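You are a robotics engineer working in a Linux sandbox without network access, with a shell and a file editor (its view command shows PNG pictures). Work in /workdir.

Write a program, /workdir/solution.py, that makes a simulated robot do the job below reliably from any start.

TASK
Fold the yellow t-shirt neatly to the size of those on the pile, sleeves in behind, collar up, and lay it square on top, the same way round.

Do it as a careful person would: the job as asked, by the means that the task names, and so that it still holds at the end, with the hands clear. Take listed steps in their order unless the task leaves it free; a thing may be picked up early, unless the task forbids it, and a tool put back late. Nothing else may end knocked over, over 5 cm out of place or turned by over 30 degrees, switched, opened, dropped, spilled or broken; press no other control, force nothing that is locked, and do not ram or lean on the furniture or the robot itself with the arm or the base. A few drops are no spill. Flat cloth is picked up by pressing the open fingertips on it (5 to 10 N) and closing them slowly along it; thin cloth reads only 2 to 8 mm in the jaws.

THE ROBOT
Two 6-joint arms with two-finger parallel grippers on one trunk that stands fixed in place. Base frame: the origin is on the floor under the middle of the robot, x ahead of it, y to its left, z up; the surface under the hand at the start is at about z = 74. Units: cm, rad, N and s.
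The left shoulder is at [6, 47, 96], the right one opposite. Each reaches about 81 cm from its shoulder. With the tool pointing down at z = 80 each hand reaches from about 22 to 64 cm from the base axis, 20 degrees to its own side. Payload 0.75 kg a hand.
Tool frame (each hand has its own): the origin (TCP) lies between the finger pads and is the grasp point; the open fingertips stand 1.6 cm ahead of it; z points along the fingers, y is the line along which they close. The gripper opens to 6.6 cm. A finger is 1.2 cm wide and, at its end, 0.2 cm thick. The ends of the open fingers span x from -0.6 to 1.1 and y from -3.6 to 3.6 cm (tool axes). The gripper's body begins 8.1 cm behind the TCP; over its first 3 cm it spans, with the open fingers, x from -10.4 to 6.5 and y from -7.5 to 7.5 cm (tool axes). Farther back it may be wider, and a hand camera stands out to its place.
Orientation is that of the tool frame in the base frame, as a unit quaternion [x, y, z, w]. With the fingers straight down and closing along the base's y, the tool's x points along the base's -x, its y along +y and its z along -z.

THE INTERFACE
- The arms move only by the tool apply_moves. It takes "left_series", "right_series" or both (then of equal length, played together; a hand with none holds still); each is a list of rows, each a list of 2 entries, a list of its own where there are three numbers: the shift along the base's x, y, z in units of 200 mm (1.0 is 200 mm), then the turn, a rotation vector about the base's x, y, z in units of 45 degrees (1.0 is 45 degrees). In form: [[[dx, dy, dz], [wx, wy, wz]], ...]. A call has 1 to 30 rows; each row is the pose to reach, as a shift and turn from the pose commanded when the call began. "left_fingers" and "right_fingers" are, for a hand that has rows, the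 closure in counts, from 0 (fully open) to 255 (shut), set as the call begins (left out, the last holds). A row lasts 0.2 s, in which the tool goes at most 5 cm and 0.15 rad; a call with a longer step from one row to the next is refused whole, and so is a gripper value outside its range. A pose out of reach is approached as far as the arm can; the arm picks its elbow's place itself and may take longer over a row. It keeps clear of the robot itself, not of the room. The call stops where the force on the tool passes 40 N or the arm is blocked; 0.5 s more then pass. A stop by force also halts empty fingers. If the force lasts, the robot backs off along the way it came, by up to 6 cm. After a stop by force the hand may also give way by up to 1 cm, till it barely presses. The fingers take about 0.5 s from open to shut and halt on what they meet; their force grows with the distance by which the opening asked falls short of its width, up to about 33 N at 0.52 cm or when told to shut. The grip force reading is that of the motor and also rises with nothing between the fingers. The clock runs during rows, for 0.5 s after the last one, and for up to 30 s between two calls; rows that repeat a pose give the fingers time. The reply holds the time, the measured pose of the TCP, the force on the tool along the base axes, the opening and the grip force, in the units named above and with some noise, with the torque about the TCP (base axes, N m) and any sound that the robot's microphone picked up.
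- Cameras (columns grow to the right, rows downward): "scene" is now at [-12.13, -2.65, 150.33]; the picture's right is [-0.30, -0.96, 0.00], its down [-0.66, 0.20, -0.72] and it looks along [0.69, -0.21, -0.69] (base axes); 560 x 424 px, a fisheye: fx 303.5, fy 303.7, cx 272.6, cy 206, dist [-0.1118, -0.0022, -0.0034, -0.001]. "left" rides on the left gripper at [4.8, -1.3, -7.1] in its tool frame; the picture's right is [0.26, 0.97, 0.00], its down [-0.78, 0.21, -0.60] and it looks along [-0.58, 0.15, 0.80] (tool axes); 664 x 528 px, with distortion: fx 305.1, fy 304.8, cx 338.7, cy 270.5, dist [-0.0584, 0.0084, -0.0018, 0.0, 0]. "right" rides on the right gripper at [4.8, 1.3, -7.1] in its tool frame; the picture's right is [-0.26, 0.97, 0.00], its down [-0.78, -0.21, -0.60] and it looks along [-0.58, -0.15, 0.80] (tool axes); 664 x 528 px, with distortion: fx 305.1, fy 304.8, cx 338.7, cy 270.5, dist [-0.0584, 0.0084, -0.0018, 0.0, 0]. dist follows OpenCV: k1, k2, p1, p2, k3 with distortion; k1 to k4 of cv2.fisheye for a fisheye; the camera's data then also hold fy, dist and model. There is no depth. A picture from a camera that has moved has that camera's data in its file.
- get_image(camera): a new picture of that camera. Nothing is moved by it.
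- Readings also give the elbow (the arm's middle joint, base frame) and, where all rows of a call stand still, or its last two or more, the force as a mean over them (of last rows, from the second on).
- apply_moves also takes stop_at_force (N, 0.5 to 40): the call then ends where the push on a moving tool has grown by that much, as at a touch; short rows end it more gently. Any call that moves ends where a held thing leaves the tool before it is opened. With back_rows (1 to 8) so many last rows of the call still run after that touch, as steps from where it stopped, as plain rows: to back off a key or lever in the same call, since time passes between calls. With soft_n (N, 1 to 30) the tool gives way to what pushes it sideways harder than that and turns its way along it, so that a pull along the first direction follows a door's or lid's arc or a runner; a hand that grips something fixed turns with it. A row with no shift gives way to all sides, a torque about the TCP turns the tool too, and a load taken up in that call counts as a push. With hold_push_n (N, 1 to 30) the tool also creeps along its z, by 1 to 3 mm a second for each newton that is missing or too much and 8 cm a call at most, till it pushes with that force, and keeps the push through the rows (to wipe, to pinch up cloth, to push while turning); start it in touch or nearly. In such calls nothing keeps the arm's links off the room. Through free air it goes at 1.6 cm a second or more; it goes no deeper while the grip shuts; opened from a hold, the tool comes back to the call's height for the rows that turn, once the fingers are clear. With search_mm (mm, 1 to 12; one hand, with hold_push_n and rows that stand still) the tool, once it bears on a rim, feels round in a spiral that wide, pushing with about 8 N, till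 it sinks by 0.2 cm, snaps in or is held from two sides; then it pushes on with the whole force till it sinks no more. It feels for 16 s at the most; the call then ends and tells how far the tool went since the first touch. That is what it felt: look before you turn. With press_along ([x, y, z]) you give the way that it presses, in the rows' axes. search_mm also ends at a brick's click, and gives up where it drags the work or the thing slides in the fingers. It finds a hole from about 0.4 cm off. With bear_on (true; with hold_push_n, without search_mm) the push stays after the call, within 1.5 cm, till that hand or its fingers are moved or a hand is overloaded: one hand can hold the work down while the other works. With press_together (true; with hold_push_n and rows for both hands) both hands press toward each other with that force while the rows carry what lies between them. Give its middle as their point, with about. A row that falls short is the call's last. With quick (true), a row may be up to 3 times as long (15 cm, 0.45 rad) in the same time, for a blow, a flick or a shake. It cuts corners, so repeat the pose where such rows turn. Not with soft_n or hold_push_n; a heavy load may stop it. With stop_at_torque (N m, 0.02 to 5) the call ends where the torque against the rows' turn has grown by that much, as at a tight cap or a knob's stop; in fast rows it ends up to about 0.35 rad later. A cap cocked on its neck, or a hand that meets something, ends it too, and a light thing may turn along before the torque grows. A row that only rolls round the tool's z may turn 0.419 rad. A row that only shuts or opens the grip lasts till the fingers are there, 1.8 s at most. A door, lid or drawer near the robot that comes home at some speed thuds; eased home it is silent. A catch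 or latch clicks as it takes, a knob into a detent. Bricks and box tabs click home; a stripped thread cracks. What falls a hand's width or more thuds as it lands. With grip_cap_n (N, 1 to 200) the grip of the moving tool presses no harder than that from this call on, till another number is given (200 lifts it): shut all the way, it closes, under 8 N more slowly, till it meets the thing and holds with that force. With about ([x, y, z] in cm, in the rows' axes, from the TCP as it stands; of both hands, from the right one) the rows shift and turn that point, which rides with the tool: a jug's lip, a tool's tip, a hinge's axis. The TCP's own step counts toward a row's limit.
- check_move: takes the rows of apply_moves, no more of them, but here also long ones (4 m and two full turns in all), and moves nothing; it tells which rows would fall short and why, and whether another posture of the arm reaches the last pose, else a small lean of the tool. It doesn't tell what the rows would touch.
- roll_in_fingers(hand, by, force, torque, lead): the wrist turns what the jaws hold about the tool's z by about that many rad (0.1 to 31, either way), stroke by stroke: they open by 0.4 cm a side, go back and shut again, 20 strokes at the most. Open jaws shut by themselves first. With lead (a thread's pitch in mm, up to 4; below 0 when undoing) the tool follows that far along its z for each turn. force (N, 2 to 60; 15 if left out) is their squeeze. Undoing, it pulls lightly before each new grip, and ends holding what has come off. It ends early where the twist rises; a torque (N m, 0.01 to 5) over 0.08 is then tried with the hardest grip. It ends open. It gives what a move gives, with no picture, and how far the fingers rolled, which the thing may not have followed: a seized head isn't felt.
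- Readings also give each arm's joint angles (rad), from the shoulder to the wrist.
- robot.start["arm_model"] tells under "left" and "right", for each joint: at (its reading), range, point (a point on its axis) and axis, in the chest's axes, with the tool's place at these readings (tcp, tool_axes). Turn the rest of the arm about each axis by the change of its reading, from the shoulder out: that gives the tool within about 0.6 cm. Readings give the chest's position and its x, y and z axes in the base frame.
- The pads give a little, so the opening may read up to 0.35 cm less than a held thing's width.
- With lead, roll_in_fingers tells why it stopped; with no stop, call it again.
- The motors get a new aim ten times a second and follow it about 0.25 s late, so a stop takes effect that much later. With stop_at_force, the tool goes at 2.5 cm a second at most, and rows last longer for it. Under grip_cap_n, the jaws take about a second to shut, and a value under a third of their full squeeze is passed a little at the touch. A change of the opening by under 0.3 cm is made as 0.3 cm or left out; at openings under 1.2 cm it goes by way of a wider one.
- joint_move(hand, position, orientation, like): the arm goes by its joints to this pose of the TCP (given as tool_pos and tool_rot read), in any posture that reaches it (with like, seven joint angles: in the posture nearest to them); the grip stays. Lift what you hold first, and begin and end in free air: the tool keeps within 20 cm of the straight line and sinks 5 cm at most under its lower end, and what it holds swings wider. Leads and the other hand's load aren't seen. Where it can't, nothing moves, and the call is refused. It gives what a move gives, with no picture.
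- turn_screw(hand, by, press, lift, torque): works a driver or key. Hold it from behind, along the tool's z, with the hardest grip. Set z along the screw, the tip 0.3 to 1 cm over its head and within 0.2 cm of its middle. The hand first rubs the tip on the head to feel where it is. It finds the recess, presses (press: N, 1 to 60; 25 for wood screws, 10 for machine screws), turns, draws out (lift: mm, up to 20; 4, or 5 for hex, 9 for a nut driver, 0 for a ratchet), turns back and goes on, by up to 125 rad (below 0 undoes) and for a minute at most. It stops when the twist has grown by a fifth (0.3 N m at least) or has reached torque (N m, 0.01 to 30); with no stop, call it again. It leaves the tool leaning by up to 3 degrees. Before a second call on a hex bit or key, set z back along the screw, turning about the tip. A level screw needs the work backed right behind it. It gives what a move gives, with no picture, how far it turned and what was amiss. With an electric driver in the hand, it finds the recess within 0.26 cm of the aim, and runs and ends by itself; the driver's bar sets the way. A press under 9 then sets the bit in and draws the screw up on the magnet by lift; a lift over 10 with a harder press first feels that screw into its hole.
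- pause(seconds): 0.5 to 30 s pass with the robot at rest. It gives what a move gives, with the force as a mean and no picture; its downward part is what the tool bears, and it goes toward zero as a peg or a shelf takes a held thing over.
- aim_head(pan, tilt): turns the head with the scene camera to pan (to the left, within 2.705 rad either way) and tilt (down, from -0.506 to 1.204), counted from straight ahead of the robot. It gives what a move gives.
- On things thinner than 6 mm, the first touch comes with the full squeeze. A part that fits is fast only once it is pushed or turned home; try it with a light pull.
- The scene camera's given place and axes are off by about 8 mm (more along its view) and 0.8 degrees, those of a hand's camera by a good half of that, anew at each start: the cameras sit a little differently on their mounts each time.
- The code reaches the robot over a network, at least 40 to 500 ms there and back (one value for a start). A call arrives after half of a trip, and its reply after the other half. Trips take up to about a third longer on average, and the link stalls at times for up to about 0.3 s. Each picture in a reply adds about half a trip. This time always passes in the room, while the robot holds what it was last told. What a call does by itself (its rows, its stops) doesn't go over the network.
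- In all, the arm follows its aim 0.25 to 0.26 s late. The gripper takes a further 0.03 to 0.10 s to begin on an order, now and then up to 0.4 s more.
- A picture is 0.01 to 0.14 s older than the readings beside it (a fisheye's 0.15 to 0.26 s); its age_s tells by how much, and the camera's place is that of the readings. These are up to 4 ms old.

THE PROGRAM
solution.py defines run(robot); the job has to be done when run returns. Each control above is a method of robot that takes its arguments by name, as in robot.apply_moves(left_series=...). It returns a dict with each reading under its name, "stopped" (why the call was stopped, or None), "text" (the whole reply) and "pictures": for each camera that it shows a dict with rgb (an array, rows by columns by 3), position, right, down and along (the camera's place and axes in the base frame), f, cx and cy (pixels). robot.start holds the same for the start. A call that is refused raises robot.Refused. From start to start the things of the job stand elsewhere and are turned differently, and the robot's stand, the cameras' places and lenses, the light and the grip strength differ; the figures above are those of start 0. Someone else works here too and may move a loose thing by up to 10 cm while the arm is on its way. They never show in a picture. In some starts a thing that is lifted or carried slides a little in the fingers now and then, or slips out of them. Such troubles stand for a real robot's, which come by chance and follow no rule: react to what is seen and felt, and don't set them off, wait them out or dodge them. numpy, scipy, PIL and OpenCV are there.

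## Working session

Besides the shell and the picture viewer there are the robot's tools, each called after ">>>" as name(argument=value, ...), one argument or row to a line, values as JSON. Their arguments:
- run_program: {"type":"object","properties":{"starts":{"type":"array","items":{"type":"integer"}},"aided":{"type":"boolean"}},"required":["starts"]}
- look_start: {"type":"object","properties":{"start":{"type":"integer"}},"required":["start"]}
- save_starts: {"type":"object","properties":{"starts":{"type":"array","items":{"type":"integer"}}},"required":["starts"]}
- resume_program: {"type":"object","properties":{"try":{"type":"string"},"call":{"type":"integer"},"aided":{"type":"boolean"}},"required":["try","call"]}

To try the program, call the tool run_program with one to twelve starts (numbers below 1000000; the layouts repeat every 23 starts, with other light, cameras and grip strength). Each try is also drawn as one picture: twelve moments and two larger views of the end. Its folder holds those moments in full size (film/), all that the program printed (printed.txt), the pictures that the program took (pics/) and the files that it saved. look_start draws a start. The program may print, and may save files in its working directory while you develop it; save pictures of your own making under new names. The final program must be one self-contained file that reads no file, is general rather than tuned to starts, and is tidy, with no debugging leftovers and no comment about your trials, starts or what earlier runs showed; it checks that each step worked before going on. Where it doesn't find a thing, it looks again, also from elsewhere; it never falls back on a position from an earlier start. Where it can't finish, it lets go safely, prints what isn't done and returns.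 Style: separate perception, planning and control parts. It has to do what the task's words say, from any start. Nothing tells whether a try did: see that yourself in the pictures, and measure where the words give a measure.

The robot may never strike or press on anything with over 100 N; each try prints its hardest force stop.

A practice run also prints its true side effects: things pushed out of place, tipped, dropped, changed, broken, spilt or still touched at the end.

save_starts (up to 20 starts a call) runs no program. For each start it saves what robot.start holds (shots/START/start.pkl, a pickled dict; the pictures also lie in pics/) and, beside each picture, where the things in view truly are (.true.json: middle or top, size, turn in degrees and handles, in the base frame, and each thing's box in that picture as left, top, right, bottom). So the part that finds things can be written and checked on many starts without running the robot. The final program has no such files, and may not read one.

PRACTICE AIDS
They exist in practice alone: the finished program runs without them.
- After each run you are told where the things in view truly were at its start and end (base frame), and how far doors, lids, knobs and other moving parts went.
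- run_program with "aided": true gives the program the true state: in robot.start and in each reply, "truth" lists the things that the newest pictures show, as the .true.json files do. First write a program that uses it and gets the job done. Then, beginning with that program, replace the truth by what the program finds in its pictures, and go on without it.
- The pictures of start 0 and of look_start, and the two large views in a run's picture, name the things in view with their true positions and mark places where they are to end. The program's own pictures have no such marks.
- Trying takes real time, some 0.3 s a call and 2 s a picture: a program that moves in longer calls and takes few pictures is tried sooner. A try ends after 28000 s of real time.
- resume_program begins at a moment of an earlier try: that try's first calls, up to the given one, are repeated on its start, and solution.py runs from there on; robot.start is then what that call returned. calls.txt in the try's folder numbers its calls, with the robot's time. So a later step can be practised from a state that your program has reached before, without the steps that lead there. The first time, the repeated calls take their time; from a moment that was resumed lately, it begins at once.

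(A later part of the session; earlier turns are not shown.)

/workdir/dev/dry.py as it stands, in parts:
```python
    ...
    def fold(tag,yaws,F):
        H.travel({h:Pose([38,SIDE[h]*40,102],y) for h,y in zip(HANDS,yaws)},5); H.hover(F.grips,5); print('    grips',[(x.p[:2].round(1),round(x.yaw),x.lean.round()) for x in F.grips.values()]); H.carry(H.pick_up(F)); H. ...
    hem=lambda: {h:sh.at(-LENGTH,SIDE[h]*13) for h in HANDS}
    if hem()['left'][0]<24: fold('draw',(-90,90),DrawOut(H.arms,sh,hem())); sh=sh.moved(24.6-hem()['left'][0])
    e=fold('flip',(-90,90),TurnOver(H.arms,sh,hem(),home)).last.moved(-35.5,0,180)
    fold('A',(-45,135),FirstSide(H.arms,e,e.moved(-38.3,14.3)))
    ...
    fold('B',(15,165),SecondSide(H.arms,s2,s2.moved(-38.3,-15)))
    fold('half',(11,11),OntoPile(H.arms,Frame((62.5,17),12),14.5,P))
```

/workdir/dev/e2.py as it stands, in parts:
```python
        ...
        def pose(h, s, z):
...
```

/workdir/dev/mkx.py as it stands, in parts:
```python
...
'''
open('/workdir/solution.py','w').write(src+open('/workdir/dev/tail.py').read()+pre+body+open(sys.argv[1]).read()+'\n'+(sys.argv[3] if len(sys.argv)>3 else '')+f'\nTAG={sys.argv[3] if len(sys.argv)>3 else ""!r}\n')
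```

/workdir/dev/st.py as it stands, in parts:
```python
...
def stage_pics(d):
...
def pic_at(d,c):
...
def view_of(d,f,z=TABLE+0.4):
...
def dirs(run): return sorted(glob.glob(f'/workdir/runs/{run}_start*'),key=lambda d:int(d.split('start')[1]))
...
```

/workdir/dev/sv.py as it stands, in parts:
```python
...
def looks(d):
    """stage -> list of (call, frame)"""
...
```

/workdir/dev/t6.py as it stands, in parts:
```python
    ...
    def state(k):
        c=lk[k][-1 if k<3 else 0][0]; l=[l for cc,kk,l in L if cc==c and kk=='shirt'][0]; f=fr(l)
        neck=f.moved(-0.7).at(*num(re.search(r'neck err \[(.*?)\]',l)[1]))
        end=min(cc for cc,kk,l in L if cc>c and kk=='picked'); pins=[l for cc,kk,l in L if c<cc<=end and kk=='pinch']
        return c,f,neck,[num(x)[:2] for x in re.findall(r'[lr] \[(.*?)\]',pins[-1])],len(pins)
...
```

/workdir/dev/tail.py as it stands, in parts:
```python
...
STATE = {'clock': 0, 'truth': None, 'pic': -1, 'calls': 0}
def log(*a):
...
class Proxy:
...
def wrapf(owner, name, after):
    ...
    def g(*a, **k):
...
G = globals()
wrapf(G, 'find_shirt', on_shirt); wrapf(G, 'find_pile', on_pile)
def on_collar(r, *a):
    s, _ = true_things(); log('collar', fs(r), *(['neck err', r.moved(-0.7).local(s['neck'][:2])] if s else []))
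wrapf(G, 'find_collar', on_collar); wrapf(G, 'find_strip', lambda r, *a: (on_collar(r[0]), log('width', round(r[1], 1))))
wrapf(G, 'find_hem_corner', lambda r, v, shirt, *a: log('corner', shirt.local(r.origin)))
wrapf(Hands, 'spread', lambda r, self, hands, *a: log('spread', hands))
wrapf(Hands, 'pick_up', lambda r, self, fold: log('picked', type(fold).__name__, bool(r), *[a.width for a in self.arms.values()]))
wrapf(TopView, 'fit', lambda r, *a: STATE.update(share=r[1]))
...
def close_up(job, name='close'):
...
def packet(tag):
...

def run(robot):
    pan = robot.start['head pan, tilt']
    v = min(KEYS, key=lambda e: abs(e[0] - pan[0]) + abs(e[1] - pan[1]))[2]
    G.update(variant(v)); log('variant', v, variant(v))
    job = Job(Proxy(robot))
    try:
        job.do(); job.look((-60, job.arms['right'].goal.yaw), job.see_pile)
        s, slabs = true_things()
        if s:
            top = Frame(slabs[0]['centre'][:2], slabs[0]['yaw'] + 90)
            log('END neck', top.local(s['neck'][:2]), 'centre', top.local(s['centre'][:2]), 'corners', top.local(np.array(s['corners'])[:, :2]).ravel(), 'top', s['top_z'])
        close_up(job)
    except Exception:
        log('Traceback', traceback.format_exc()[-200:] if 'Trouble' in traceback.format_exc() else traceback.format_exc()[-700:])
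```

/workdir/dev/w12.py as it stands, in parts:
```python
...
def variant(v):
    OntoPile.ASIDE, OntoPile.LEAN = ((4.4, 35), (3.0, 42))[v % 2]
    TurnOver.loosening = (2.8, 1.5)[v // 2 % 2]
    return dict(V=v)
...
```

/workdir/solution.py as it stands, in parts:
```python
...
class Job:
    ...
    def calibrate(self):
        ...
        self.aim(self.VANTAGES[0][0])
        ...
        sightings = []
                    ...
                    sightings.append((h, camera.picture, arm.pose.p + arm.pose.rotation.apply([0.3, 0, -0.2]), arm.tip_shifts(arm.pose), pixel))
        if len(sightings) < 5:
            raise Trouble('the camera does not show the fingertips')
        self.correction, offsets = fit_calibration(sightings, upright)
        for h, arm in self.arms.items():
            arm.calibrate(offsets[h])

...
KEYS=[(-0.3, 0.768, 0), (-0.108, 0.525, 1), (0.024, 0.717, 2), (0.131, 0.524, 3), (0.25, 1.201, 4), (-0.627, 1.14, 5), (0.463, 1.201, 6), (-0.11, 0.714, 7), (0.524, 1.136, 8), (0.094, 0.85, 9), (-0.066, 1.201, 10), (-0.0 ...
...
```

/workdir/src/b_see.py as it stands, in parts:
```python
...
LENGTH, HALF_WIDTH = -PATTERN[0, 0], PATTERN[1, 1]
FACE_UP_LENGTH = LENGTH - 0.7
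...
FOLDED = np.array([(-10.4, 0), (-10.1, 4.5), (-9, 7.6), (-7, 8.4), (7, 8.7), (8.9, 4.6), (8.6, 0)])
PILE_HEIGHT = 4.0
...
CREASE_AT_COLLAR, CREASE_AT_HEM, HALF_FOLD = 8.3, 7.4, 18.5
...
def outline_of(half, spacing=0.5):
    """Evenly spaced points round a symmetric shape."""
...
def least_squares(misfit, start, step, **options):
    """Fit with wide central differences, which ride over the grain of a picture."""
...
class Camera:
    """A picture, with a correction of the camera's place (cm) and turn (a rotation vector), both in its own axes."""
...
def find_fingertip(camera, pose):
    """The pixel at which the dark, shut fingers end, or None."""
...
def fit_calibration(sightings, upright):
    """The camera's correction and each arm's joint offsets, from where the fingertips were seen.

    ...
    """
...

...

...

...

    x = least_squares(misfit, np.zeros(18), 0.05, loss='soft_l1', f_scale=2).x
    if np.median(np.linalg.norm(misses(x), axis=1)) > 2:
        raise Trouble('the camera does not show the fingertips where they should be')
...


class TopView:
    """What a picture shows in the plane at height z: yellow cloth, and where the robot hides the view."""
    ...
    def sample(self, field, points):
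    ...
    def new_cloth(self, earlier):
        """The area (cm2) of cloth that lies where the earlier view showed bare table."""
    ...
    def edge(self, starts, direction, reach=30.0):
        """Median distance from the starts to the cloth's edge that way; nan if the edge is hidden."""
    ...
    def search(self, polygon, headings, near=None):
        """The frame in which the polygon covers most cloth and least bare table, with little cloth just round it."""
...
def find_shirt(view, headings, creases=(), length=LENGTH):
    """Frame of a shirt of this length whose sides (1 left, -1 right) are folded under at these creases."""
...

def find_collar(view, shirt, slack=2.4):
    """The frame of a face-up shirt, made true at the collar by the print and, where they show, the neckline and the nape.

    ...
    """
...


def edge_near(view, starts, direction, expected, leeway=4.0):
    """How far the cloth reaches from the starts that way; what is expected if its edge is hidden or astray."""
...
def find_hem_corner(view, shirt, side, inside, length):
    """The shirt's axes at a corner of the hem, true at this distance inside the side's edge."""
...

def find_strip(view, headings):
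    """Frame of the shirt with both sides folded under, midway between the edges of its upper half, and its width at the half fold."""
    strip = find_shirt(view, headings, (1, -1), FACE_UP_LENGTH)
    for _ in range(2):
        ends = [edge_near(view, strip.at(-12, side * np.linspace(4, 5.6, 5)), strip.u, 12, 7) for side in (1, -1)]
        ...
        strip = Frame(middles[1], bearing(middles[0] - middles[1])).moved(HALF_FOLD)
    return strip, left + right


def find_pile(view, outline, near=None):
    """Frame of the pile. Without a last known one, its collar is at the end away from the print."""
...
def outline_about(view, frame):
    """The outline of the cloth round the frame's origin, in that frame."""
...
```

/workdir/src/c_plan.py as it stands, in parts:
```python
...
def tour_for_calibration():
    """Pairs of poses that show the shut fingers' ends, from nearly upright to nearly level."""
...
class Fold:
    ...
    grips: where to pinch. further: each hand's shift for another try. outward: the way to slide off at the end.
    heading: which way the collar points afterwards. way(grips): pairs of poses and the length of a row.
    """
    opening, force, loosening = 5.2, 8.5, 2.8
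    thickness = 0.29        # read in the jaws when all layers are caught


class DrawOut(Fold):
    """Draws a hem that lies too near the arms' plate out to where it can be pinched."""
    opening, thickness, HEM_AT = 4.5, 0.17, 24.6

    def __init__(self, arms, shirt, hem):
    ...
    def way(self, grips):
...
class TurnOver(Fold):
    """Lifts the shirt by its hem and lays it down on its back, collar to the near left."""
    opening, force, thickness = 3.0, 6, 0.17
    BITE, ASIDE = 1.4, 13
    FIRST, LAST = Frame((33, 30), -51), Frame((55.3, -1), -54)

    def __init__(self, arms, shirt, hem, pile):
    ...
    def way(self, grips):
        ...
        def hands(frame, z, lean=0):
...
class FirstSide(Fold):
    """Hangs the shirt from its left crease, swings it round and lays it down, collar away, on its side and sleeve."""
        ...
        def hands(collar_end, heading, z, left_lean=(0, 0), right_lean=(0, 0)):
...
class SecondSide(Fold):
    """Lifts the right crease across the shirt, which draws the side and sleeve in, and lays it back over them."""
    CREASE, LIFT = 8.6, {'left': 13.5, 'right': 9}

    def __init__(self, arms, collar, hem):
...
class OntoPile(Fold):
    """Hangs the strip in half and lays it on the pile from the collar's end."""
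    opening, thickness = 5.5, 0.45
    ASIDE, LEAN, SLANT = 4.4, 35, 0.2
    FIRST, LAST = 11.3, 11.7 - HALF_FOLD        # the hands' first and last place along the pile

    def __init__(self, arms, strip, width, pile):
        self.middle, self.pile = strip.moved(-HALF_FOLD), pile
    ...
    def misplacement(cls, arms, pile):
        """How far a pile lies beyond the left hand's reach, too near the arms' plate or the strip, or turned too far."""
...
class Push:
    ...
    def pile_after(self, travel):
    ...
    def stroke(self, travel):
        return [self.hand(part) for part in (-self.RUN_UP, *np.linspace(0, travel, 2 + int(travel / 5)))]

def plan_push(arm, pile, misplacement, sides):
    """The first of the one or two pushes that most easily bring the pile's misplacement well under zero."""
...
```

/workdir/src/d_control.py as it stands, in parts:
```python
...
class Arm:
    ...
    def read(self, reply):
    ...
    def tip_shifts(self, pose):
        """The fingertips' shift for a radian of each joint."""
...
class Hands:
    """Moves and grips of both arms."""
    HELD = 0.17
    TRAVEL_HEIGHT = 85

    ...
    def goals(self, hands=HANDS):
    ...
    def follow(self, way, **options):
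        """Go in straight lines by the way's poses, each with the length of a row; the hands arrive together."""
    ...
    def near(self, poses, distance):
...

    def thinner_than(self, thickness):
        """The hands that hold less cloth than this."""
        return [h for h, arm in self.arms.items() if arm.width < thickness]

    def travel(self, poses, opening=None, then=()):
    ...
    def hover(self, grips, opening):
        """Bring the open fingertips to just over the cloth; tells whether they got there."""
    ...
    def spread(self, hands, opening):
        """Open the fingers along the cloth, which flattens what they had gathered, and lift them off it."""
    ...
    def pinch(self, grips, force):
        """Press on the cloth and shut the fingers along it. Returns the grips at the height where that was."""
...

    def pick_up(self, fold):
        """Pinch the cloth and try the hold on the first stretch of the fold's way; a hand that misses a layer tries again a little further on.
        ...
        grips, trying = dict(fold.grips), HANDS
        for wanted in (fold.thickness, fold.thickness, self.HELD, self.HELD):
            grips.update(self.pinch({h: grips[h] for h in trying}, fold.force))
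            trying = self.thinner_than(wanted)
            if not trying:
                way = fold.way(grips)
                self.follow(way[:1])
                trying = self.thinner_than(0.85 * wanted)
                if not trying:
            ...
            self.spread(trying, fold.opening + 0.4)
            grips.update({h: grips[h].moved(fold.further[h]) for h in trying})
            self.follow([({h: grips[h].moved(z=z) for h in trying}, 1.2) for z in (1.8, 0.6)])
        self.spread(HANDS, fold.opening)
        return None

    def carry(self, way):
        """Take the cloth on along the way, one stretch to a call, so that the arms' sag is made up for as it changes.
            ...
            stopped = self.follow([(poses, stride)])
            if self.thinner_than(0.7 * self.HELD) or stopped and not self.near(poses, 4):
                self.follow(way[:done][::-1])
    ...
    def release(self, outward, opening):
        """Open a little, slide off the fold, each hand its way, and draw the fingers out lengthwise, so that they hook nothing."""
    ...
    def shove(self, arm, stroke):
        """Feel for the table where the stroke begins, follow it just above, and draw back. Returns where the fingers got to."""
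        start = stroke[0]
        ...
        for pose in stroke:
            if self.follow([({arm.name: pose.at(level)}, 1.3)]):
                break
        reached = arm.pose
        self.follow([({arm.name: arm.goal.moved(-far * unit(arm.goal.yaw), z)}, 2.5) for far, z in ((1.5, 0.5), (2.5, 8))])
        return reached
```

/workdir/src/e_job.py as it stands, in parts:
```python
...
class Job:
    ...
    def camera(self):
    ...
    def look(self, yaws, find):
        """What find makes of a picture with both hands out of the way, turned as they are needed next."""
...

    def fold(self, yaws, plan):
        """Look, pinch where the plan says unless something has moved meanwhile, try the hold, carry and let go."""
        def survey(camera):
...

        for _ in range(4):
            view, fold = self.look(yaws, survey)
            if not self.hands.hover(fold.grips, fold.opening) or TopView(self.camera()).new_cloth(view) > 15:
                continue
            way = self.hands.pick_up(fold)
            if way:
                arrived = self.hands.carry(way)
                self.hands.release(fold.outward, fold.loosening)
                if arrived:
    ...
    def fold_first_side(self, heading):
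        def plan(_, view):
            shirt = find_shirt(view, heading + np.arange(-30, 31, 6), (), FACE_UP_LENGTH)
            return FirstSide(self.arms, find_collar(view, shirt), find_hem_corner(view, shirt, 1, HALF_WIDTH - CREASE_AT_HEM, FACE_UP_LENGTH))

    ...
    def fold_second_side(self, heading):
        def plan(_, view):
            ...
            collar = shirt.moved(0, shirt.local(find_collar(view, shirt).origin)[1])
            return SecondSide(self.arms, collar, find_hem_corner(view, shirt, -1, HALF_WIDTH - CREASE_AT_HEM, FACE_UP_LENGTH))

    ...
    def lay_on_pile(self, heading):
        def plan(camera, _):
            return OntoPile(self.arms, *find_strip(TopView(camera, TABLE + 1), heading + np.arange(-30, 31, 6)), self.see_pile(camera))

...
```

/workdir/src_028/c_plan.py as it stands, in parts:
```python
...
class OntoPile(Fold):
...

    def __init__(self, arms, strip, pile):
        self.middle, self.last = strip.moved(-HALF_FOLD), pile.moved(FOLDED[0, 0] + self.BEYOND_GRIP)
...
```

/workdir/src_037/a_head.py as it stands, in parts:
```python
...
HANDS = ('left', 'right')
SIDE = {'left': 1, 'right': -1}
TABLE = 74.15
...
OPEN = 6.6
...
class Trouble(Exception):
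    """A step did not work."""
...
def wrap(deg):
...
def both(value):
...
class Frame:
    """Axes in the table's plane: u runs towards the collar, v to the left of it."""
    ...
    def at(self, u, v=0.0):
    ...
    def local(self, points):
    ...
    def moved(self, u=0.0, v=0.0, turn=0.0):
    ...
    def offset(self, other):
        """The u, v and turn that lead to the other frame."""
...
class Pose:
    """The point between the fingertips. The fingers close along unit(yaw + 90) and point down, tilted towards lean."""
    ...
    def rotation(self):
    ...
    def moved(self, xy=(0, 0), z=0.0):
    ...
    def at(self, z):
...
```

View /workdir/m.png

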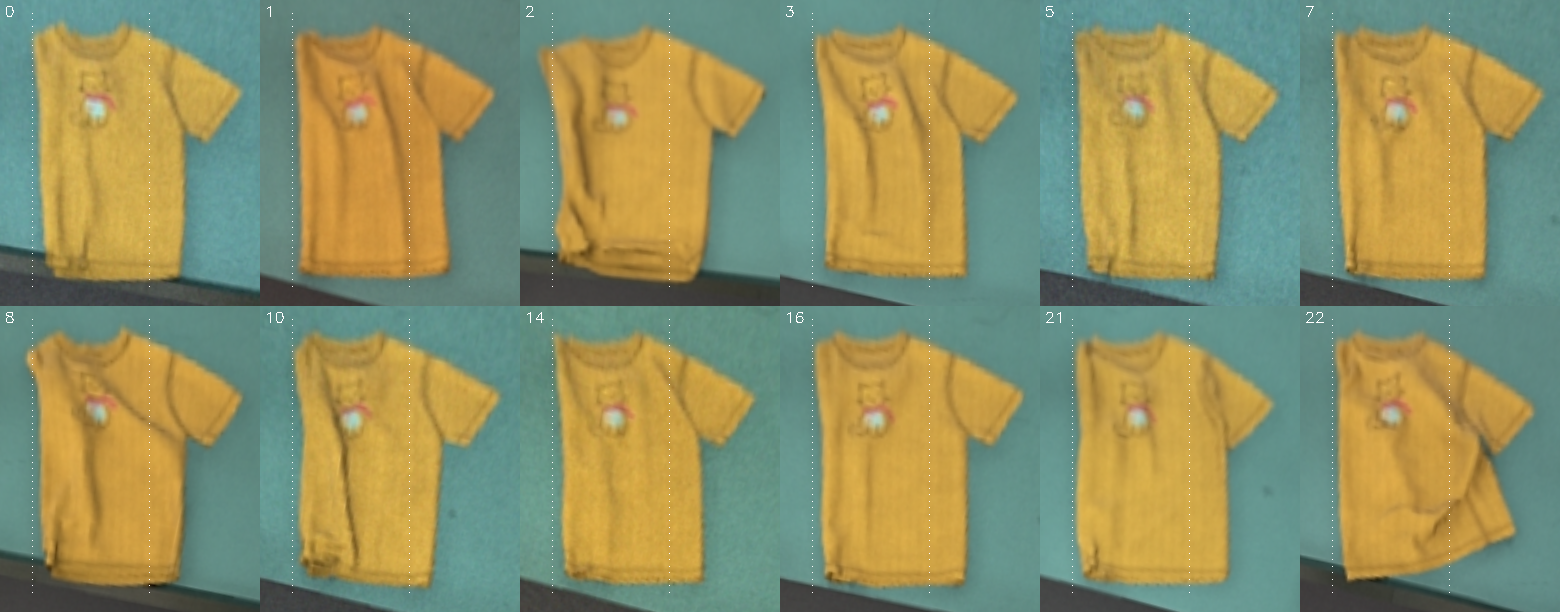

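```bash
cd /workdir/dev; cat > t10.py <<'E'
from sv import *
num=lambda s:np.array(list(map(float,s.split())))
for r in sys.argv[1:]:
  R=[]
  for d in dirs(r):
    try:
        L=stage_pics(d); lk=looks(d); V=int([l for c,k,l in L if k=='variant'][0].split()[3])
        c,f=lk[3][-1]; v3=view_of(d,pic_at(d,c),TABLE+1)
        W=[sum(v3.edge(f.at(u+np.linspace(-1,1,5)),k*f.v) for k in(1,-1)) for u in(-5,-18.5,-34)]
        sn=num(re.search(r'neck err \[(.*?)\]',[l for cc,k,l in L if k=='collar'][-1])[1])[1]
        pk=[l for cc,k,l in L if k in('before','packet')][0]; g=lambda k:num(re.search(k+r' \[(.*?)\]',pk)[1])
        C=g('corners').reshape(4,2); far=np.sort(C[C[:,0]>0][:,1]); near=np.sort(C[C[:,0]<0][:,1])
        R.append((V,int(d.split('start')[1]),*W,np.diff(far)[0],np.diff(near)[0],far.mean(),near.mean(),sn,g('neck')[1],g('neck')[1]-near.mean()-sn,g('neck')[0],C[:,0].min(),*g('hem')[1::2],float(pk.split()[-1])))
    except Exception as e: print(d[-11:],type(e).__name__)
  R=np.array(sorted(R,key=lambda r:(r[0]%2,r[0])))
  print('  V start  Wtop Wmid Whem  far near farc nearc stripn neck skew necku nearu hemL hemR top')
  for x in R: print('%3d %3d '%tuple(x[:2])+' '.join('%5.1f'%y for y in x[2:]))
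  for m in(0,1): print('mean',m,' ',' '.join('%5.1f'%y for y in R[R[:,0]%2==m][:,2:].mean(0)))
E
python t10.py 039
```

```text
  V start  Wtop Wmid Whem  far near farc nearc stripn neck skew necku nearu hemL hemR top
  0   0  17.9  16.2  15.4  20.7  15.4  -0.5  -0.3   0.1   0.5   0.7   8.2 -10.1   4.4  -2.8  81.8
  2   2  19.4  17.7  16.0  20.1  18.0  -1.1   0.3  -2.2  -4.6  -2.7  10.2  -8.4   9.6  -7.7  81.4
  4   1  16.6  16.1  16.7  20.1  16.7   0.0  -0.8   0.5   0.5   0.8   9.6  -9.0   7.8  -8.2  82.1
  6   5  16.1  15.1  13.8  19.5  14.3  -0.9   0.2   0.4  -1.3  -2.0   8.7  -9.5   4.1  -7.9  81.6
  8  10  16.3  15.6  15.1  18.8  15.0  -0.5   0.7  -0.4  -0.4  -0.7   8.7  -8.9   7.2  -5.3  81.9
 10  16  17.4  15.9  15.5  20.7  15.2  -1.3  -0.3   0.0  -1.1  -0.8   9.4  -8.8   3.5  -9.3  82.0
  1  22  17.7  14.4  15.6  17.2  17.2  -0.3  -1.2  -0.1   1.1   2.4   9.7 -10.0  -0.2  -9.3  82.4
  3   8  17.1  15.9  14.7  17.9  14.4   0.5  -0.7  -1.0  -0.8   0.9   9.9  -9.0   5.1  -5.8  81.9
  5   3  16.7  15.4  15.6  17.7  15.7   0.8   0.3   0.0   0.6   0.3   9.7  -9.5   2.8  -5.8  82.4
  7   7  17.5  16.5  15.5  20.3  16.2   0.2  -0.8  -0.5  -0.5   0.8   9.8  -8.9   4.0  -6.1  82.1
  9  14  15.2  15.5  15.4  17.5  14.5  -0.4  -0.5  -0.3  -1.1  -0.3   9.7  -9.5   2.7  -4.5  81.9
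 11  21  16.2  16.1  18.0  17.8  16.6  -0.3  -0.6  -0.4  -1.8  -0.8   9.8  -9.2   6.1  -8.4  82.2
mean 0    17.3  16.1  15.4  20.0  15.8  -0.7  -0.0  -0.3  -1.1  -0.8   9.1  -9.1   6.1  -6.9  81.8
mean 1    16.7  15.6  15.8  18.1  15.8   0.1  -0.6  -0.4  -0.4   0.5   9.8  -9.3   3.4  -6.6  82.2
```

```bash
cd /workdir; python - <<'E'
def sub(f,a,b):
    s=open(f).read(); assert s.count(a)==1,(f,a,s.count(a)); open(f,'w').write(s.replace(a,b))
c,d,e,b='src/c_plan.py','src/d_control.py','src/e_job.py','src/b_see.py'
sub(c,"Frame((33, 30), -51), Frame((55.3, -1), -54)","Frame((33, 30), -56), Frame((52.2, -3.3), -60)")
sub(b,'''def edge_near(''','''def shoulder_droop(view, collar, side):
    """How far the edge of a side's shoulder falls short of where it lies on a smooth shirt."""
    return max(0.0, -view.sample(view.depth, collar.at(np.array([-1.3, -2, -2.6]), side * np.array([8, 9.8, 11.4]))).mean())


def edge_near(''')
sub(c,'''    heading: which way the collar points afterwards. way(grips): pairs of poses and the length of a row.
    """
    opening, force, loosening = 5.2, 8.5, 2.8
    thickness = 0.29        # read in the jaws when all layers are caught
''','''    heading: which way the collar points afterwards. way(grips): pairs of poses and the length of a row.
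    """
    opening, force, loosening = 5.2, 8.5, 2.8
    thickness = both(0.29)      # read in the jaws when all layers are caught
    laying = 0                  # so many last stretches of the way are repeated if the cloth lands in wrinkles
''')
sub(c,"opening, thickness, HEM_AT = 4.5, 0.17, 24.6","opening, thickness, HEM_AT = 4.5, both(0.17), 24.6")
sub(c,"opening, force, thickness = 3.0, 6, 0.17","opening, force, loosening, thickness, laying = 3.0, 6, 2.0, both(0.17), 4")
sub(c,"    CREASE, LIFT = 8.6, {'left': 13.5, 'right': 9}\n","    thickness = {'left': 0.34, 'right': 0.29}\n    CREASE, LIFT = 8.6, {'left': 13.5, 'right': 9}\n")
sub(c,"opening, thickness = 5.5, 0.45","opening, thickness = 5.5, both(0.45)")
sub(c,"ASIDE, LEAN, SLANT = 4.4, 35, 0.2","ASIDE, LEAN, SLANT = 3.0, 42, 0.2")
sub(c,"def __init__(self, arms, strip, width, pile):","def __init__(self, arms, strip, pile):")
sub(d,'''    HELD = 0.17
''','''    HELD = both(0.17)       # read in the jaws with any cloth at all
''')
sub(d,'''    def thinner_than(self, thickness):
        """The hands that hold less cloth than this."""
        return [h for h, arm in self.arms.items() if arm.width < thickness]
''','''    def thinner_than(self, thickness, share=1.0):
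        """The hands that hold less cloth than this share of their thickness."""
        return [h for h, arm in self.arms.items() if arm.width < share * thickness[h]]
''')
sub(d,"def pick_up(self, fold):","def pick_up(self, fold, thickness):")
sub(d,'''        for wanted in (fold.thickness, fold.thickness, self.HELD, self.HELD):
            grips.update(self.pinch({h: grips[h] for h in trying}, fold.force))
            trying = self.thinner_than(wanted)
''','''        for harder in (0, 1.5, 3):
            grips.update(self.pinch({h: grips[h] for h in trying}, fold.force + harder))
            trying = self.thinner_than(thickness)
''')
sub(d,"self.thinner_than(0.85 * wanted)","self.thinner_than(thickness, 0.85)")
sub(d,"self.thinner_than(0.7 * self.HELD)","self.thinner_than(self.HELD, 0.6)")
sub(d,'''            grips.update({h: grips[h].moved(fold.further[h]) for h in trying})
            self.follow([({h: grips[h].moved(z=z) for h in trying}, 1.2) for z in (1.8, 0.6)])
        self.spread(HANDS, fold.opening)
''','''            grips.update({h: grips[h].moved(fold.further[h]) for h in trying})
            self.follow([({h: grips[h].moved(z=z) for h in trying}, 1.2) for z in (1.8, 0.6)])
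        self.spread(HANDS, fold.opening)
''')
sub(d,'''            if self.follow([({arm.name: pose.at(level)}, 1.3)]):
                break
''','''            if self.follow([({arm.name: pose.at(level)}, 1.3)]):
                break
            if arm.reply[arm.name + '_ft_force'][2] > 6:
                level = max(level, arm.pose.p[2]) + 0.3
''')
sub(d,'''"""Feel for the table where the stroke begins, follow it just above, and draw back. Returns where the fingers got to."""''',
 '''"""Feel for the table where the stroke begins, follow it just above, higher if the fingers rub, and draw back. Returns where they got to."""''')
sub(c,"2 + int(travel / 5)","2 + int(travel / 4)")
sub(e,'''    def fold(self, yaws, plan):
        """Look, pinch where the plan says unless something has moved meanwhile, try the hold, carry and let go."""''','''    def fold(self, yaws, plan, wrinkled=None):
        """Look, pinch where the plan says unless something has moved meanwhile, try the hold, carry and let go.

        Only in the last tries will a pinch do that has missed a layer.
        """''')
sub(e,'''        for _ in range(4):
            view, fold = self.look(yaws, survey)''','''        for tries_left in range(6, 0, -1):
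            view, fold = self.look(yaws, survey)''')
sub(e,'''            way = self.hands.pick_up(fold)
            if way:
                arrived = self.hands.carry(way)
''','''            way = self.hands.pick_up(fold, fold.thickness if tries_left > 3 else Hands.HELD)
            if way:
                arrived, laying = self.hands.carry(way), way[-1 - fold.laying:]
                for _ in range(3):
                    if arrived and fold.laying and wrinkled(fold.heading):
                        arrived = self.hands.carry(laying[::-1]) and self.hands.carry(laying)
                    else:
                        break
''')
sub(e,'''        for _ in range(4):
            fold = self.fold((-90, 90), plan)''','''        def wrinkled(heading):
            view = TopView(self.camera())
            return shoulder_droop(view, find_collar(view, find_shirt(view, heading + np.arange(-30, 31, 6), (), FACE_UP_LENGTH)), 1) > 1.0

        for _ in range(4):
            fold = self.fold((-90, 90), plan, wrinkled)''')
sub(e,'''            return FirstSide(self.arms, find_collar(view, shirt), find_hem_corner''','''            collar = find_collar(view, shirt)
            return FirstSide(self.arms, collar.moved(-shoulder_droop(view, collar, 1)), find_hem_corner''')
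sub(e,"return SecondSide(self.arms, collar, ","return SecondSide(self.arms, collar.moved(-shoulder_droop(view, collar, -1)), ")
sub(e,"OntoPile(self.arms, *find_strip(TopView(camera, TABLE + 1), heading + np.arange(-30, 31, 6)), ","OntoPile(self.arms, find_strip(TopView(camera, TABLE + 1), heading + np.arange(-30, 31, 6))[0], ")
sub('dev/dry.py',"H.pick_up(F)","H.pick_up(F,F.thickness)")
sub('dev/dry.py',"Frame((62.5,17),12),14.5,P","Frame((62.5,17),12),P")
sub('dev/dry.py',"last.moved(-35.5,0,180)","last.moved(-36.2,0.5,180)")
sub('dev/tail.py',"lambda r, self, fold: log('picked'","lambda r, self, fold, t: log('picked'")
E
echo "wrapf(G, 'shoulder_droop', lambda r, *a: log('droop', round(r, 2)))" >> dev/w12.py
sed -i 's/((4.4, 35), (3.0, 42))\[v % 2\]/((3.0, 42), (2.2, 45))[v % 2]/; /TurnOver.loosening/d' dev/w12.py
sed -i "s/^for h in HANDS:.*//" /dev/null; cd dev; python dry.py w12.py 1 0 11 2>&1 | cut -c1-220
```

```text
0
  calib t=9 cpu=0.1 ljoint:28,1 lmount:14.9 lreach:5.7 llean:-65 lq5:52 rjoint:28,1 rmount:14.9 rreach:7.1 rlean:-65 rq5:52
    grips [(array([31.5,  2. ]), -90, array([0., 0.])), (array([ 31.5, -24. ]), 90, array([0., 0.]))]
  flip t=41 cpu=0.3 ljoint:0,1 lmount:6.6 lreach:1.2 llean:-65 lq5:24 rjoint:22,1 rmount:6.6 rreach:1.2 rlean:-65 rq5:34
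    grips [(array([29.4, 19.9]), -56, array([ 4., -7.])), (array([46.2, -5.4]), 124, array([2., 1.]))]
  A t=75 cpu=0.3 ljoint:11,1 lmount:3.4 lreach:1.2 llean:-61 lq5:25 rjoint:5,1 rmount:2.9 rreach:1.2 rlean:-33 rq5:54
    grips [(array([58.8,  8.9]), 14, array([39., 10.])), (array([29.1,  2.8]), 194, array([6., 1.]))]
  B t=99 cpu=0.3 ljoint:2,1 lmount:19.5 lreach:1.2 llean:-40 lq5:45 rjoint:12,1 rmount:5.8 rreach:1.2 rlean:-21 rq5:56
    grips [(array([43.8, 15.3]), -78, array([  9., -44.])), (array([45.1, 11. ]), 87, array([ 2., 47.]))]
  half t=130 cpu=0.3 ljoint:12,1 lmount:4.9 lreach:1.2 llean:-69 lq5:24 rjoint:2,1 rmount:2.8 rreach:1.2 rlean:-49 rq5:36
11
  calib t=9 cpu=0.1 ljoint:28,1 lmount:14.9 lreach:7.1 llean:-65 lq5:52 rjoint:28,1 rmount:14.9 rreach:6.0 rlean:-65 rq5:52
    grips [(array([31., 26.]), -92, array([0., 0.])), (array([30.,  3.]), 88, array([0., 0.]))]
  draw t=24 cpu=0.1 ljoint:34,5 lmount:6.0 lreach:17.2 llean:-65 lq5:32 rjoint:10,1 rmount:5.0 rreach:1.4 rlean:-65 rq5:51
    grips [(array([26. , 27.7]), -92, array([0., 0.])), (array([25. ,  1.7]), 88, array([-4.,  0.]))]
  flip t=56 cpu=0.3 ljoint:0,1 lmount:1.0 lreach:1.2 llean:-46 lq5:25 rjoint:15,1 rmount:0.7 rreach:1.2 rlean:-64 rq5:39
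    grips [(array([29.4, 20.2]), -56, array([ 4., -7.])), (array([46.2, -5.1]), 124, array([2., 1.]))]
  A t=90 cpu=0.3 ljoint:11,1 lmount:3.4 lreach:1.2 llean:-61 lq5:24 rjoint:5,1 rmount:2.9 rreach:1.2 rlean:-33 rq5:54
    grips [(array([58.8,  8.9]), 14, array([39., 10.])), (array([29.1,  2.8]), 194, array([6., 1.]))]
  B t=113 cpu=0.2 ljoint:2,1 lmount:19.5 lreach:1.2 llean:-40 lq5:45 rjoint:12,1 rmount:5.8 rreach:1.2 rlean:-21 rq5:56
    grips [(array([43.8, 15.3]), -78, array([  9., -44.])), (array([45.1, 11. ]), 87, array([ 2., 47.]))]
  half t=144 cpu=0.3 ljoint:12,1 lmount:4.9 lreach:1.2 llean:-69 lq5:24 rjoint:2,1 rmount:2.8 rreach:1.2 rlean:-49 rq5:36sed: couldn't edit /dev/null: not a regular file
```

```bash
cd /workdir; grep -n -i "lean" src_03[246]/c_plan.py | grep -i -E "push|ahead|HEIGHT, " | cut -c1-220; grep -n -i "push" dev/w9.py dev/w10.py dev/w8.py 2>/dev/null | cut -c1-200; for r in 033 034 035; do for f in runs/${r}_start*/log.txt; do echo $(basename $(dirname $f)) $(grep -m1 variant $f | cut -d']' -f2 | cut -c1-90) $(grep "] pile" $f | tail -1 | cut -d']' -f2- | tr -s ' '); done; done 2>/dev/null | head -40
```

```text
src_032/c_plan.py:182:    LEAN, HEIGHT, GYRATION, RUN_UP = 8, TABLE + 0.7, 10.0, 2.0
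src_032/c_plan.py:197:        return Pose(xyz(ahead.at(min(travel, 0) - self.depth, np.clip(self.aside, -4.5, 4.5)), self.HEIGHT), ahead.heading + self.twist, lean * ahead.u)
src_034/c_plan.py:6:PUSH_LEAN = 0
src_034/c_plan.py:182:    LEAN, HEIGHT, GYRATION, RUN_UP = 0, TABLE + 0.7, 10.0, 2.0
src_034/c_plan.py:197:        return Pose(xyz(ahead.at(min(travel, 0) - self.depth, np.clip(self.aside, -4.5, 4.5)), self.HEIGHT), ahead.heading + self.twist, lean * ahead.u)
src_034/c_plan.py:207:        return [self.hand(part, PUSH_LEAN) for part in (-self.RUN_UP, *np.linspace(0, travel, 2 + int(travel / 5)))]
src_036/c_plan.py:6:PUSH_LEAN = 0
src_036/c_plan.py:178:    LEAN, HEIGHT, GYRATION, RUN_UP = 0, TABLE + 0.7, 10.0, 2.0
src_036/c_plan.py:193:        return Pose(xyz(ahead.at(min(travel, 0) - self.depth, np.clip(self.aside, -4.5, 4.5)), self.HEIGHT), ahead.heading + self.twist, lean * ahead.u)
src_036/c_plan.py:203:        return [self.hand(part, PUSH_LEAN) for part in (-self.RUN_UP, *np.linspace(0, travel, 2 + int(travel / 5)))]
dev/w10.py:5:    Hands.PUSH_HEIGHT = (0.5, 0, 0.5)[v % 3]
dev/w10.py:6:    return dict(V=v, PUSH_LEAN=(0, -4, 7)[v % 3], CREASE_AT_COLLAR=(8.3, 8.0)[v // 6], CREASE_AT_HEM=(6.6, 7.2)[v // 6])
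033_start0 pile (41.5,-19.8,16) true [ 0.1 -0.5 -0.2] true [ 0.8 -0.6 -2.2]
034_start11 variant 4 {'V': 4, 'PUSH_LEAN': -4, 'CREASE_AT_COLLAR': 8.3, 'CREASE_AT_HEM': 6.6}
034_start15 variant 5 {'V': 5, 'PUSH_LEAN': 7, 'CREASE_AT_COLLAR': 8.3, 'CREASE_AT_HEM': 6.6} pile (34.0,-37.6,-12) true [ 0.4 -0. 0.5] true [0.7 0.8 1.5]
034_start16 variant 6 {'V': 6, 'PUSH_LEAN': 0, 'CREASE_AT_COLLAR': 8.0, 'CREASE_AT_HEM': 7.2} pile (37.2,-37.4,-2) true [ 0.2 0.5 -2.1] true [ 0.5 1.3 -1.1]
034_start17 variant 7 {'V': 7, 'PUSH_LEAN': -4, 'CREASE_AT_COLLAR': 8.0, 'CREASE_AT_HEM': 7.2} pile (30.7,-28.6,-1) true [ 0.3 -0.3 0.1] true [ 0.9 0.6 -0.9]
034_start18 variant 8 {'V': 8, 'PUSH_LEAN': 7, 'CREASE_AT_COLLAR': 8.0, 'CREASE_AT_HEM': 7.2} pile (44.4,-38.9,15) true [-2.5 -2. -1.4] true [-1.9 -2.3 -4.4]
034_start20 variant 9 {'V': 9, 'PUSH_LEAN': 0, 'CREASE_AT_COLLAR': 8.0, 'CREASE_AT_HEM': 7.2} pile (48.0,-46.9,1) true [-0.6 -0.2 1.4] true [-0.6 2. -3.6]
034_start21 variant 10 {'V': 10, 'PUSH_LEAN': -4, 'CREASE_AT_COLLAR': 8.0, 'CREASE_AT_HEM': 7.2} pile (34.4,-28.0,-7) true [ 0.4 -0.9 -5.6] true [ 0.7 -0.3 -6.6]
034_start22 variant 11 {'V': 11, 'PUSH_LEAN': 7, 'CREASE_AT_COLLAR': 8.0, 'CREASE_AT_HEM': 7.2} pile (48.6,-46.9,15) true [ 0.3 -0.1 -5.5] true [ 1. 1.7 -5.5]
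034_start4 variant 0 {'V': 0, 'PUSH_LEAN': 0, 'CREASE_AT_COLLAR': 8.3, 'CREASE_AT_HEM': 6.6} pile (34.7,-42.0,-3) true [-0. -0.1 -1.7] true [ 0.4 0.8 -1.7]
034_start7 variant 1 {'V': 1, 'PUSH_LEAN': -4, 'CREASE_AT_COLLAR': 8.3, 'CREASE_AT_HEM': 6.6} pile (29.2,-29.4,1) true [-0.5 -0.4 0.1] true [ 0.1 0.2 -0.9]
034_start8 variant 2 {'V': 2, 'PUSH_LEAN': 7, 'CREASE_AT_COLLAR': 8.3, 'CREASE_AT_HEM': 6.6} pile (49.7,-25.4,8) true [-0.3 -0.3 -6.8] true [ 0.4 -0.1 -9.8]
034_start9 variant 3 {'V': 3, 'PUSH_LEAN': 0, 'CREASE_AT_COLLAR': 8.3, 'CREASE_AT_HEM': 6.6} pile (37.9,-30.7,-26) true [ 0.9 -0.4 -1.8] true [ 0.9 0.5 -1.8]
035_start0
```

```bash
cd /workdir; cat > src/e_job.py <<'E'


# ---------------------------------------------------------------- the job

class Job:
    PUSHER = 'right'
    # The head's pan and tilt and the hands' place out of its view: as a rule, and for looking again.
    VANTAGES = (((0.0, 0.9), (38, 40, 102)), ((-0.35, 0.8), (30, 46, 108)), ((0.35, 0.8), (30, 46, 108)))

    def __init__(self, robot):
        self.robot, self.hands = robot, Hands(robot)
        self.arms = self.hands.arms
        self.gaze, self.correction, self.heading = None, np.zeros(6), None
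        self.pile, self.home, self.pile_outline, self.pile_level = None, None, outline_of(FOLDED), TABLE + 3.3

    def aim(self, gaze):
        if gaze != self.gaze:
            self.robot.aim_head(pan=gaze[0], tilt=gaze[1])
            self.gaze = gaze

    def camera(self):
        return Camera(self.robot.get_image(camera='scene')['pictures']['scene'], self.correction)

    def look(self, yaws, find):
        """What find makes of a picture with both hands out of the way, turned as they are needed next."""
        for gaze, place in self.VANTAGES:
            self.aim(gaze)
            self.hands.travel({h: Pose(np.multiply(place, (1, SIDE[h], 1)), yaw) for h, yaw in zip(HANDS, yaws)}, 5)
            try:
                return find(self.camera())
            except Trouble as trouble:
                reason = trouble
        raise reason

    def see_pile(self, camera):
        self.pile = find_pile(TopView(camera, self.pile_level), self.pile_outline, self.pile)
        return self.pile

    def calibrate(self):
        """Find how the head's camera sits and how far the joints are off, from where it shows the fingertips."""
        upright = {h: arm.tip_shifts(Pose([40, SIDE[h] * 20, 82], 0)) for h, arm in self.arms.items()}
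        sightings = []
        for gaze, _ in self.VANTAGES:
            self.aim(gaze)
            for poses in tour_for_calibration():
                self.hands.follow([(poses, 4.5), (poses, 4.5)], opening=0)
                camera = self.camera()
                for h, arm in self.arms.items():
                    pixel = find_fingertip(camera, arm.pose)
                    if pixel is not None:
                        sightings.append((h, camera.picture, arm.pose.p + arm.pose.rotation.apply([0.3, 0, -0.2]), arm.tip_shifts(arm.pose), pixel))
            if len(sightings) >= 5:
                break
        self.correction, offsets = fit_calibration(sightings, upright)
        for h, arm in self.arms.items():
            arm.calibrate(offsets[h])

    def fold(self, yaws, plan, lies_smooth=None):
        """Look, pinch where the plan says unless something has moved meanwhile, try the hold, carry and let go.

        Only in the last tries will a pinch do that has missed a layer.
        """
        def survey(camera):
            view = TopView(camera)
            return view, plan(camera, view)

        for tries_left in range(6, 0, -1):
            view, fold = self.look(yaws, survey)
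            if not self.hands.hover(fold.grips, fold.opening) or TopView(self.camera()).new_cloth(view) > 15:
                continue
            way = self.hands.pick_up(fold, fold.thickness if tries_left > 3 else Hands.HELD)
            if way:
                arrived, laying = self.hands.carry(way), way[-1 - fold.laying:]
                for _ in range(3):
                    if not arrived or not fold.laying or lies_smooth(TopView(self.camera()), fold.heading):
                        break
                    arrived = self.hands.carry(laying[::-1]) and self.hands.carry(laying)
                self.hands.release(fold.outward, fold.loosening)
                if arrived:
                    self.heading = fold.heading
                    return fold
        raise Trouble('the cloth could not be pinched up and held')

    def turn_over(self):
        def plan(camera, view):
            shirt = find_shirt(view, range(-180, 180, 6))
            inside = HALF_WIDTH - TurnOver.ASIDE
            hem = {h: find_hem_corner(view, shirt, SIDE[h], inside, LENGTH).at(0, -SIDE[h] * inside) for h in HANDS}
            if min(point[0] for point in hem.values()) < DrawOut.HEM_AT - 0.6:
                return DrawOut(self.arms, shirt, hem)
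            return TurnOver(self.arms, shirt, hem, self.see_pile(camera))

        if not any(isinstance(self.fold((-90, 90), plan, left_shoulder_is_smooth), TurnOver) for _ in range(4)):
            raise Trouble('the hem could not be drawn into reach')

    def fold_left_side(self):
        def plan(_, view):
            shirt = find_face_up(view, self.heading)
            collar = find_collar(view, shirt)
            hem = find_hem_corner(view, shirt, 1, HALF_WIDTH - CREASE_AT_HEM, FACE_UP_LENGTH)
            return FirstSide(self.arms, collar.moved(-shoulder_droop(view, collar, 1)), hem)

        self.fold((self.heading - 180, self.heading), plan)

    def fold_right_side(self):
        def plan(_, view):
            shirt = find_face_up(view, self.heading, (1,))
            check_folded_under(view, shirt, 1)
            collar = shirt.moved(0, shirt.local(find_collar(view, shirt).origin)[1])
            hem = find_hem_corner(view, shirt, -1, HALF_WIDTH - CREASE_AT_HEM, FACE_UP_LENGTH)
            return SecondSide(self.arms, collar.moved(-shoulder_droop(view, collar, -1)), hem)

        self.fold((self.heading, self.heading + 150), plan)

    def fetch_pile(self):
        def survey(camera):
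            find_strip(TopView(camera, TABLE + 1), self.heading)
            return self.see_pile(camera)

        self.home = self.look((self.heading, self.pile.heading + 90), survey)
        self.slide_pile(lambda pile: OntoPile.misplacement(self.arms, pile))

    def lay_on_pile(self):
        def plan(camera, _):
            return OntoPile(self.arms, find_strip(TopView(camera, TABLE + 1), self.heading), self.see_pile(camera))

        self.fold((self.heading, self.heading), plan)
        self.pile_level += 0.7
        self.pile_outline = self.look((self.heading, self.pile.heading - 90), lambda camera: outline_about(TopView(camera, self.pile_level), self.pile))

    def return_pile(self):
        if self.home is not None:
            self.slide_pile(lambda pile: np.abs(self.home.offset(pile)) / [1, 1, 4] - 1.6)

    def slide_pile(self, misplacement):
        """Push the pile, a stretch at a time, till it is misplaced no more. How the fingers sat on a side in one push serves the next."""
        arm, sides = self.arms[self.PUSHER], {0: (10.2, 0), 90: (9.1, 0), 180: (9.8, 0), -90: (8.9, 0)}
        for count in range(8):
            if misplacement(self.pile).max() < 0.3 * max(0, count - 2):
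                break
            push = plan_push(arm, self.pile, misplacement, sides)
            if push is None:
                break
            travel, before = push.length if push.length < 14 else min(18, 0.65 * push.length), self.pile
            fingers = self.hands.shove(arm, push.stroke(travel))
            self.pile = push.pile_after(travel)
            ahead = self.look((self.arms['left'].goal.yaw, arm.goal.yaw), self.see_pile).moved(turn=push.way)
            if np.linalg.norm(ahead.origin - before.origin) > 1.5:
                sides[push.way] = (np.clip(-ahead.local(fingers.p[:2])[0], 8.5, 11.5), np.clip(wrap(fingers.yaw - ahead.heading), -10, 10))
            else:
                sides[push.way] = (push.depth - 0.8, push.twist)
        if misplacement(self.pile).max() > 2:
            raise Trouble('the pile could not be pushed to its place')

    def inspect(self):
        pass

    def let_go(self):
        """Set down what the hands may still hold, and take them clear."""
        holding = [h for h, arm in self.arms.items() if 0.1 < arm.width < 1.5]
        if holding:
            self.hands.follow([({h: pose.at(min(pose.p[2], TABLE + PILE_HEIGHT + 3)) for h, pose in self.hands.goals(holding).items()}, 2)])
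            self.hands.release({h: np.zeros(2) for h in holding}, OPEN)
        self.hands.travel({h: Pose(np.multiply(self.VANTAGES[0][1], (1, SIDE[h], 1)), pose.yaw) for h, pose in self.hands.goals().items()}, 5)


def run(robot):
    job = Job(robot)

    def carry_out(*steps):
        """Do the steps in their order; where one fails, let go and tell what is left undone."""
        for i, (_, step) in enumerate(steps):
            try:
                step()
            except (Trouble, robot.Refused) as trouble:
                print(f'Not done: {", ".join(name for name, _ in steps[i:])} ({trouble}).')
                job.let_go()
                return False
        return True

    laid = carry_out(('finding the hands in the picture', job.calibrate), ('turning the shirt face up', job.turn_over),
                     ('folding its left side under', job.fold_left_side), ('folding its right side under', job.fold_right_side),
                     ('bringing the pile into reach', job.fetch_pile), ('laying the shirt on the pile', job.lay_on_pile))
    carry_out(('sliding the pile back', job.return_pile))
    if laid:
        carry_out(('making the shirt lie neat and square', job.inspect))
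E
python - <<'E'
def sub(f,a,b):
    s=open(f).read(); assert s.count(a)==1,(f,a,s.count(a)); open(f,'w').write(s.replace(a,b))
b='src/b_see.py'
sub(b,'''def find_collar(''','''def find_face_up(view, heading, creases=()):
    return find_shirt(view, heading + np.arange(-30, 31, 6), creases, FACE_UP_LENGTH)


def check_folded_under(view, shirt, side):
    """Makes sure that the table is bare where that side and its sleeve would lie if they were not folded under."""
    u, v = np.meshgrid(np.arange(-36, -3), np.arange(12, 17))
    if np.mean(view.sample(view.depth, shirt.at(u, side * v)) > 0) > 0.15:
        raise Trouble('a side or sleeve is not folded under')


def find_collar(''')
sub(b,'''def edge_near(''','''def left_shoulder_is_smooth(view, heading):
    try:
        return shoulder_droop(view, find_collar(view, find_face_up(view, heading)), 1) < 1
    except Trouble:
        return False


def edge_near(''')
sub(b,'''def find_strip(view, headings):
    """Frame of the shirt with both sides folded under, midway between the edges of its upper half, and its width at the half fold."""
    strip = find_shirt(view, headings, (1, -1), FACE_UP_LENGTH)
''','''def find_strip(view, heading):
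    """Frame of the shirt with both sides folded under, midway between the edges of its upper half."""
    strip = find_face_up(view, heading, (1, -1))
    check_folded_under(view, strip, -1)
''')
sub(b,"    return strip, left + right\n","    return strip\n")
sub(b,'''    x = least_squares(misfit, np.zeros(18), 0.05, loss='soft_l1', f_scale=2).x
''','''    if len(sightings) < 5:
        raise Trouble('the camera does not show the fingertips')
    x = least_squares(misfit, np.zeros(18), 0.05, loss='soft_l1', f_scale=2).x
''')
t='dev/tail.py'
sub(t,"lambda r, *a: (on_collar(r[0]), log('width', round(r[1], 1)))","on_collar")
s=open(t).read(); i=s.index("def run(robot):")
s=s[:i]+'''wrapf(G, 'shoulder_droop', lambda r, *a: log('droop', round(r, 2)))
wrapf(Job, '__init__', lambda r, self, robot: STATE.update(job=self))
plain_run = run
def run(robot):
    pan = robot.start['head pan, tilt']
    v = min(KEYS, key=lambda e: abs(e[0] - pan[0]) + abs(e[1] - pan[1]))[2]
    G.update(variant(v)); log('variant', v, variant(v))
    try:
        plain_run(Proxy(robot)); job = STATE['job']
        job.look((-60, job.arms['right'].goal.yaw), job.see_pile); packet('END')
        close_up(job)
    except Exception:
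        log('Traceback', traceback.format_exc()[-200:] if 'Trouble' in traceback.format_exc() else traceback.format_exc()[-700:])
'''
open(t,'w').write(s)
E
cat > dev/w12.py <<'E'
USE_TRUTH = False
def variant(v):
    OntoPile.ASIDE, OntoPile.LEAN = ((3.0, 42), (2.2, 45))[v % 2]
    return dict(V=v)
#---
plain_shove = Hands.shove
def shove(self, arm, stroke):
    STATE['pushing'] = []; r = plain_shove(self, arm, stroke); log('forces', *STATE.pop('pushing')); return r
Hands.shove = shove
wrapf(Hands, 'play', lambda r, self, *a, **k: 'pushing' in STATE and STATE['pushing'].append(f"{self.arms['right'].pose.p[2]:.1f}:{self.arms['right'].reply['right_ft_force'][2]:.0f}"))
wrapf(Job, 'lay_on_pile', lambda r, job: close_up(job, 'before'))
E
cat > dev/t11.py <<'E'
from sv import *
u, v = np.meshgrid(np.arange(-36, -3), np.arange(12, 17))
for r in sys.argv[1:]:
  out=[]
  for d in dirs(r):
    lk=looks(d); o=[]
    for k,side,cr,z in((2,1,(1,),.4),(2,-1,(1,),.4),(3,-1,(1,-1),1)):
        if k not in lk: continue
        c,f=lk[k][0]; view=view_of(d,pic_at(d,c),TABLE+z); s=find_face_up(view,f.heading,cr if side==1 or k==3 else (1,-1)) if (side,k)!=(-1,2) else f
        o.append('%.2f'%np.mean(view.sample(view.depth,s.at(u,side*v))>0))
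    out.append(d.split('start')[1]+':'+'/'.join(o))
  print(*out)
E
cd dev; python t11.py 037 039
```

```text
0:0.00/0.76/0.00 6:0.00/0.67/0.00 8:0.00/0.68/0.00 9:0.00/0.73/0.00 11:0.00/0.77/0.00 12:0.00/0.70/0.00 13:0.00/0.75/0.05 15:0.00/0.70/0.00 18:0.00/0.73/0.00 19:0.00/0.74/0.00 20:0.00/0.61/0.00 22:
0:0.00/0.73/0.00 1:0.00/0.72/0.01 2:0.00/0.82/0.00 3:0.00/0.72/0.00 5:0.00/0.61/0.00 7:0.00/0.75/0.00 8:0.00/0.72/0.00 10:0.00/0.59/0.00 14:0.00/0.67/0.00 16:0.00/0.75/0.00 21:0.00/0.74/0.06 22:0.00/0.81/0.00
```

```bash
cd /workdir; python - <<'E'
def sub(f,a,b):
    s=open(f).read(); assert s.count(a)==1,(f,a,s.count(a)); open(f,'w').write(s.replace(a,b))
sub('src/b_see.py',"    check_folded_under(view, strip, -1)\n","")
sub('src/e_job.py',"            find_strip(TopView(camera, TABLE + 1), self.heading)\n            return self.see_pile","            view = TopView(camera, TABLE + 1)\n            check_folded_under(view, find_strip(view, self.heading), -1)\n            return self.see_pile")
E
python dev/mk2.py dev/w12.py 0 22 2 8 4 6 9 11 13 17 19 20; python -m pyflakes solution.py 2>/dev/null | head; python -c "
import importlib.util,sys
s=importlib.util.spec_from_file_location('s','/workdir/solution.py'); m=importlib.util.module_from_spec(s); s.loader.exec_module(m); print('ok')"
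```

```text
12 distinct keys
ok
```

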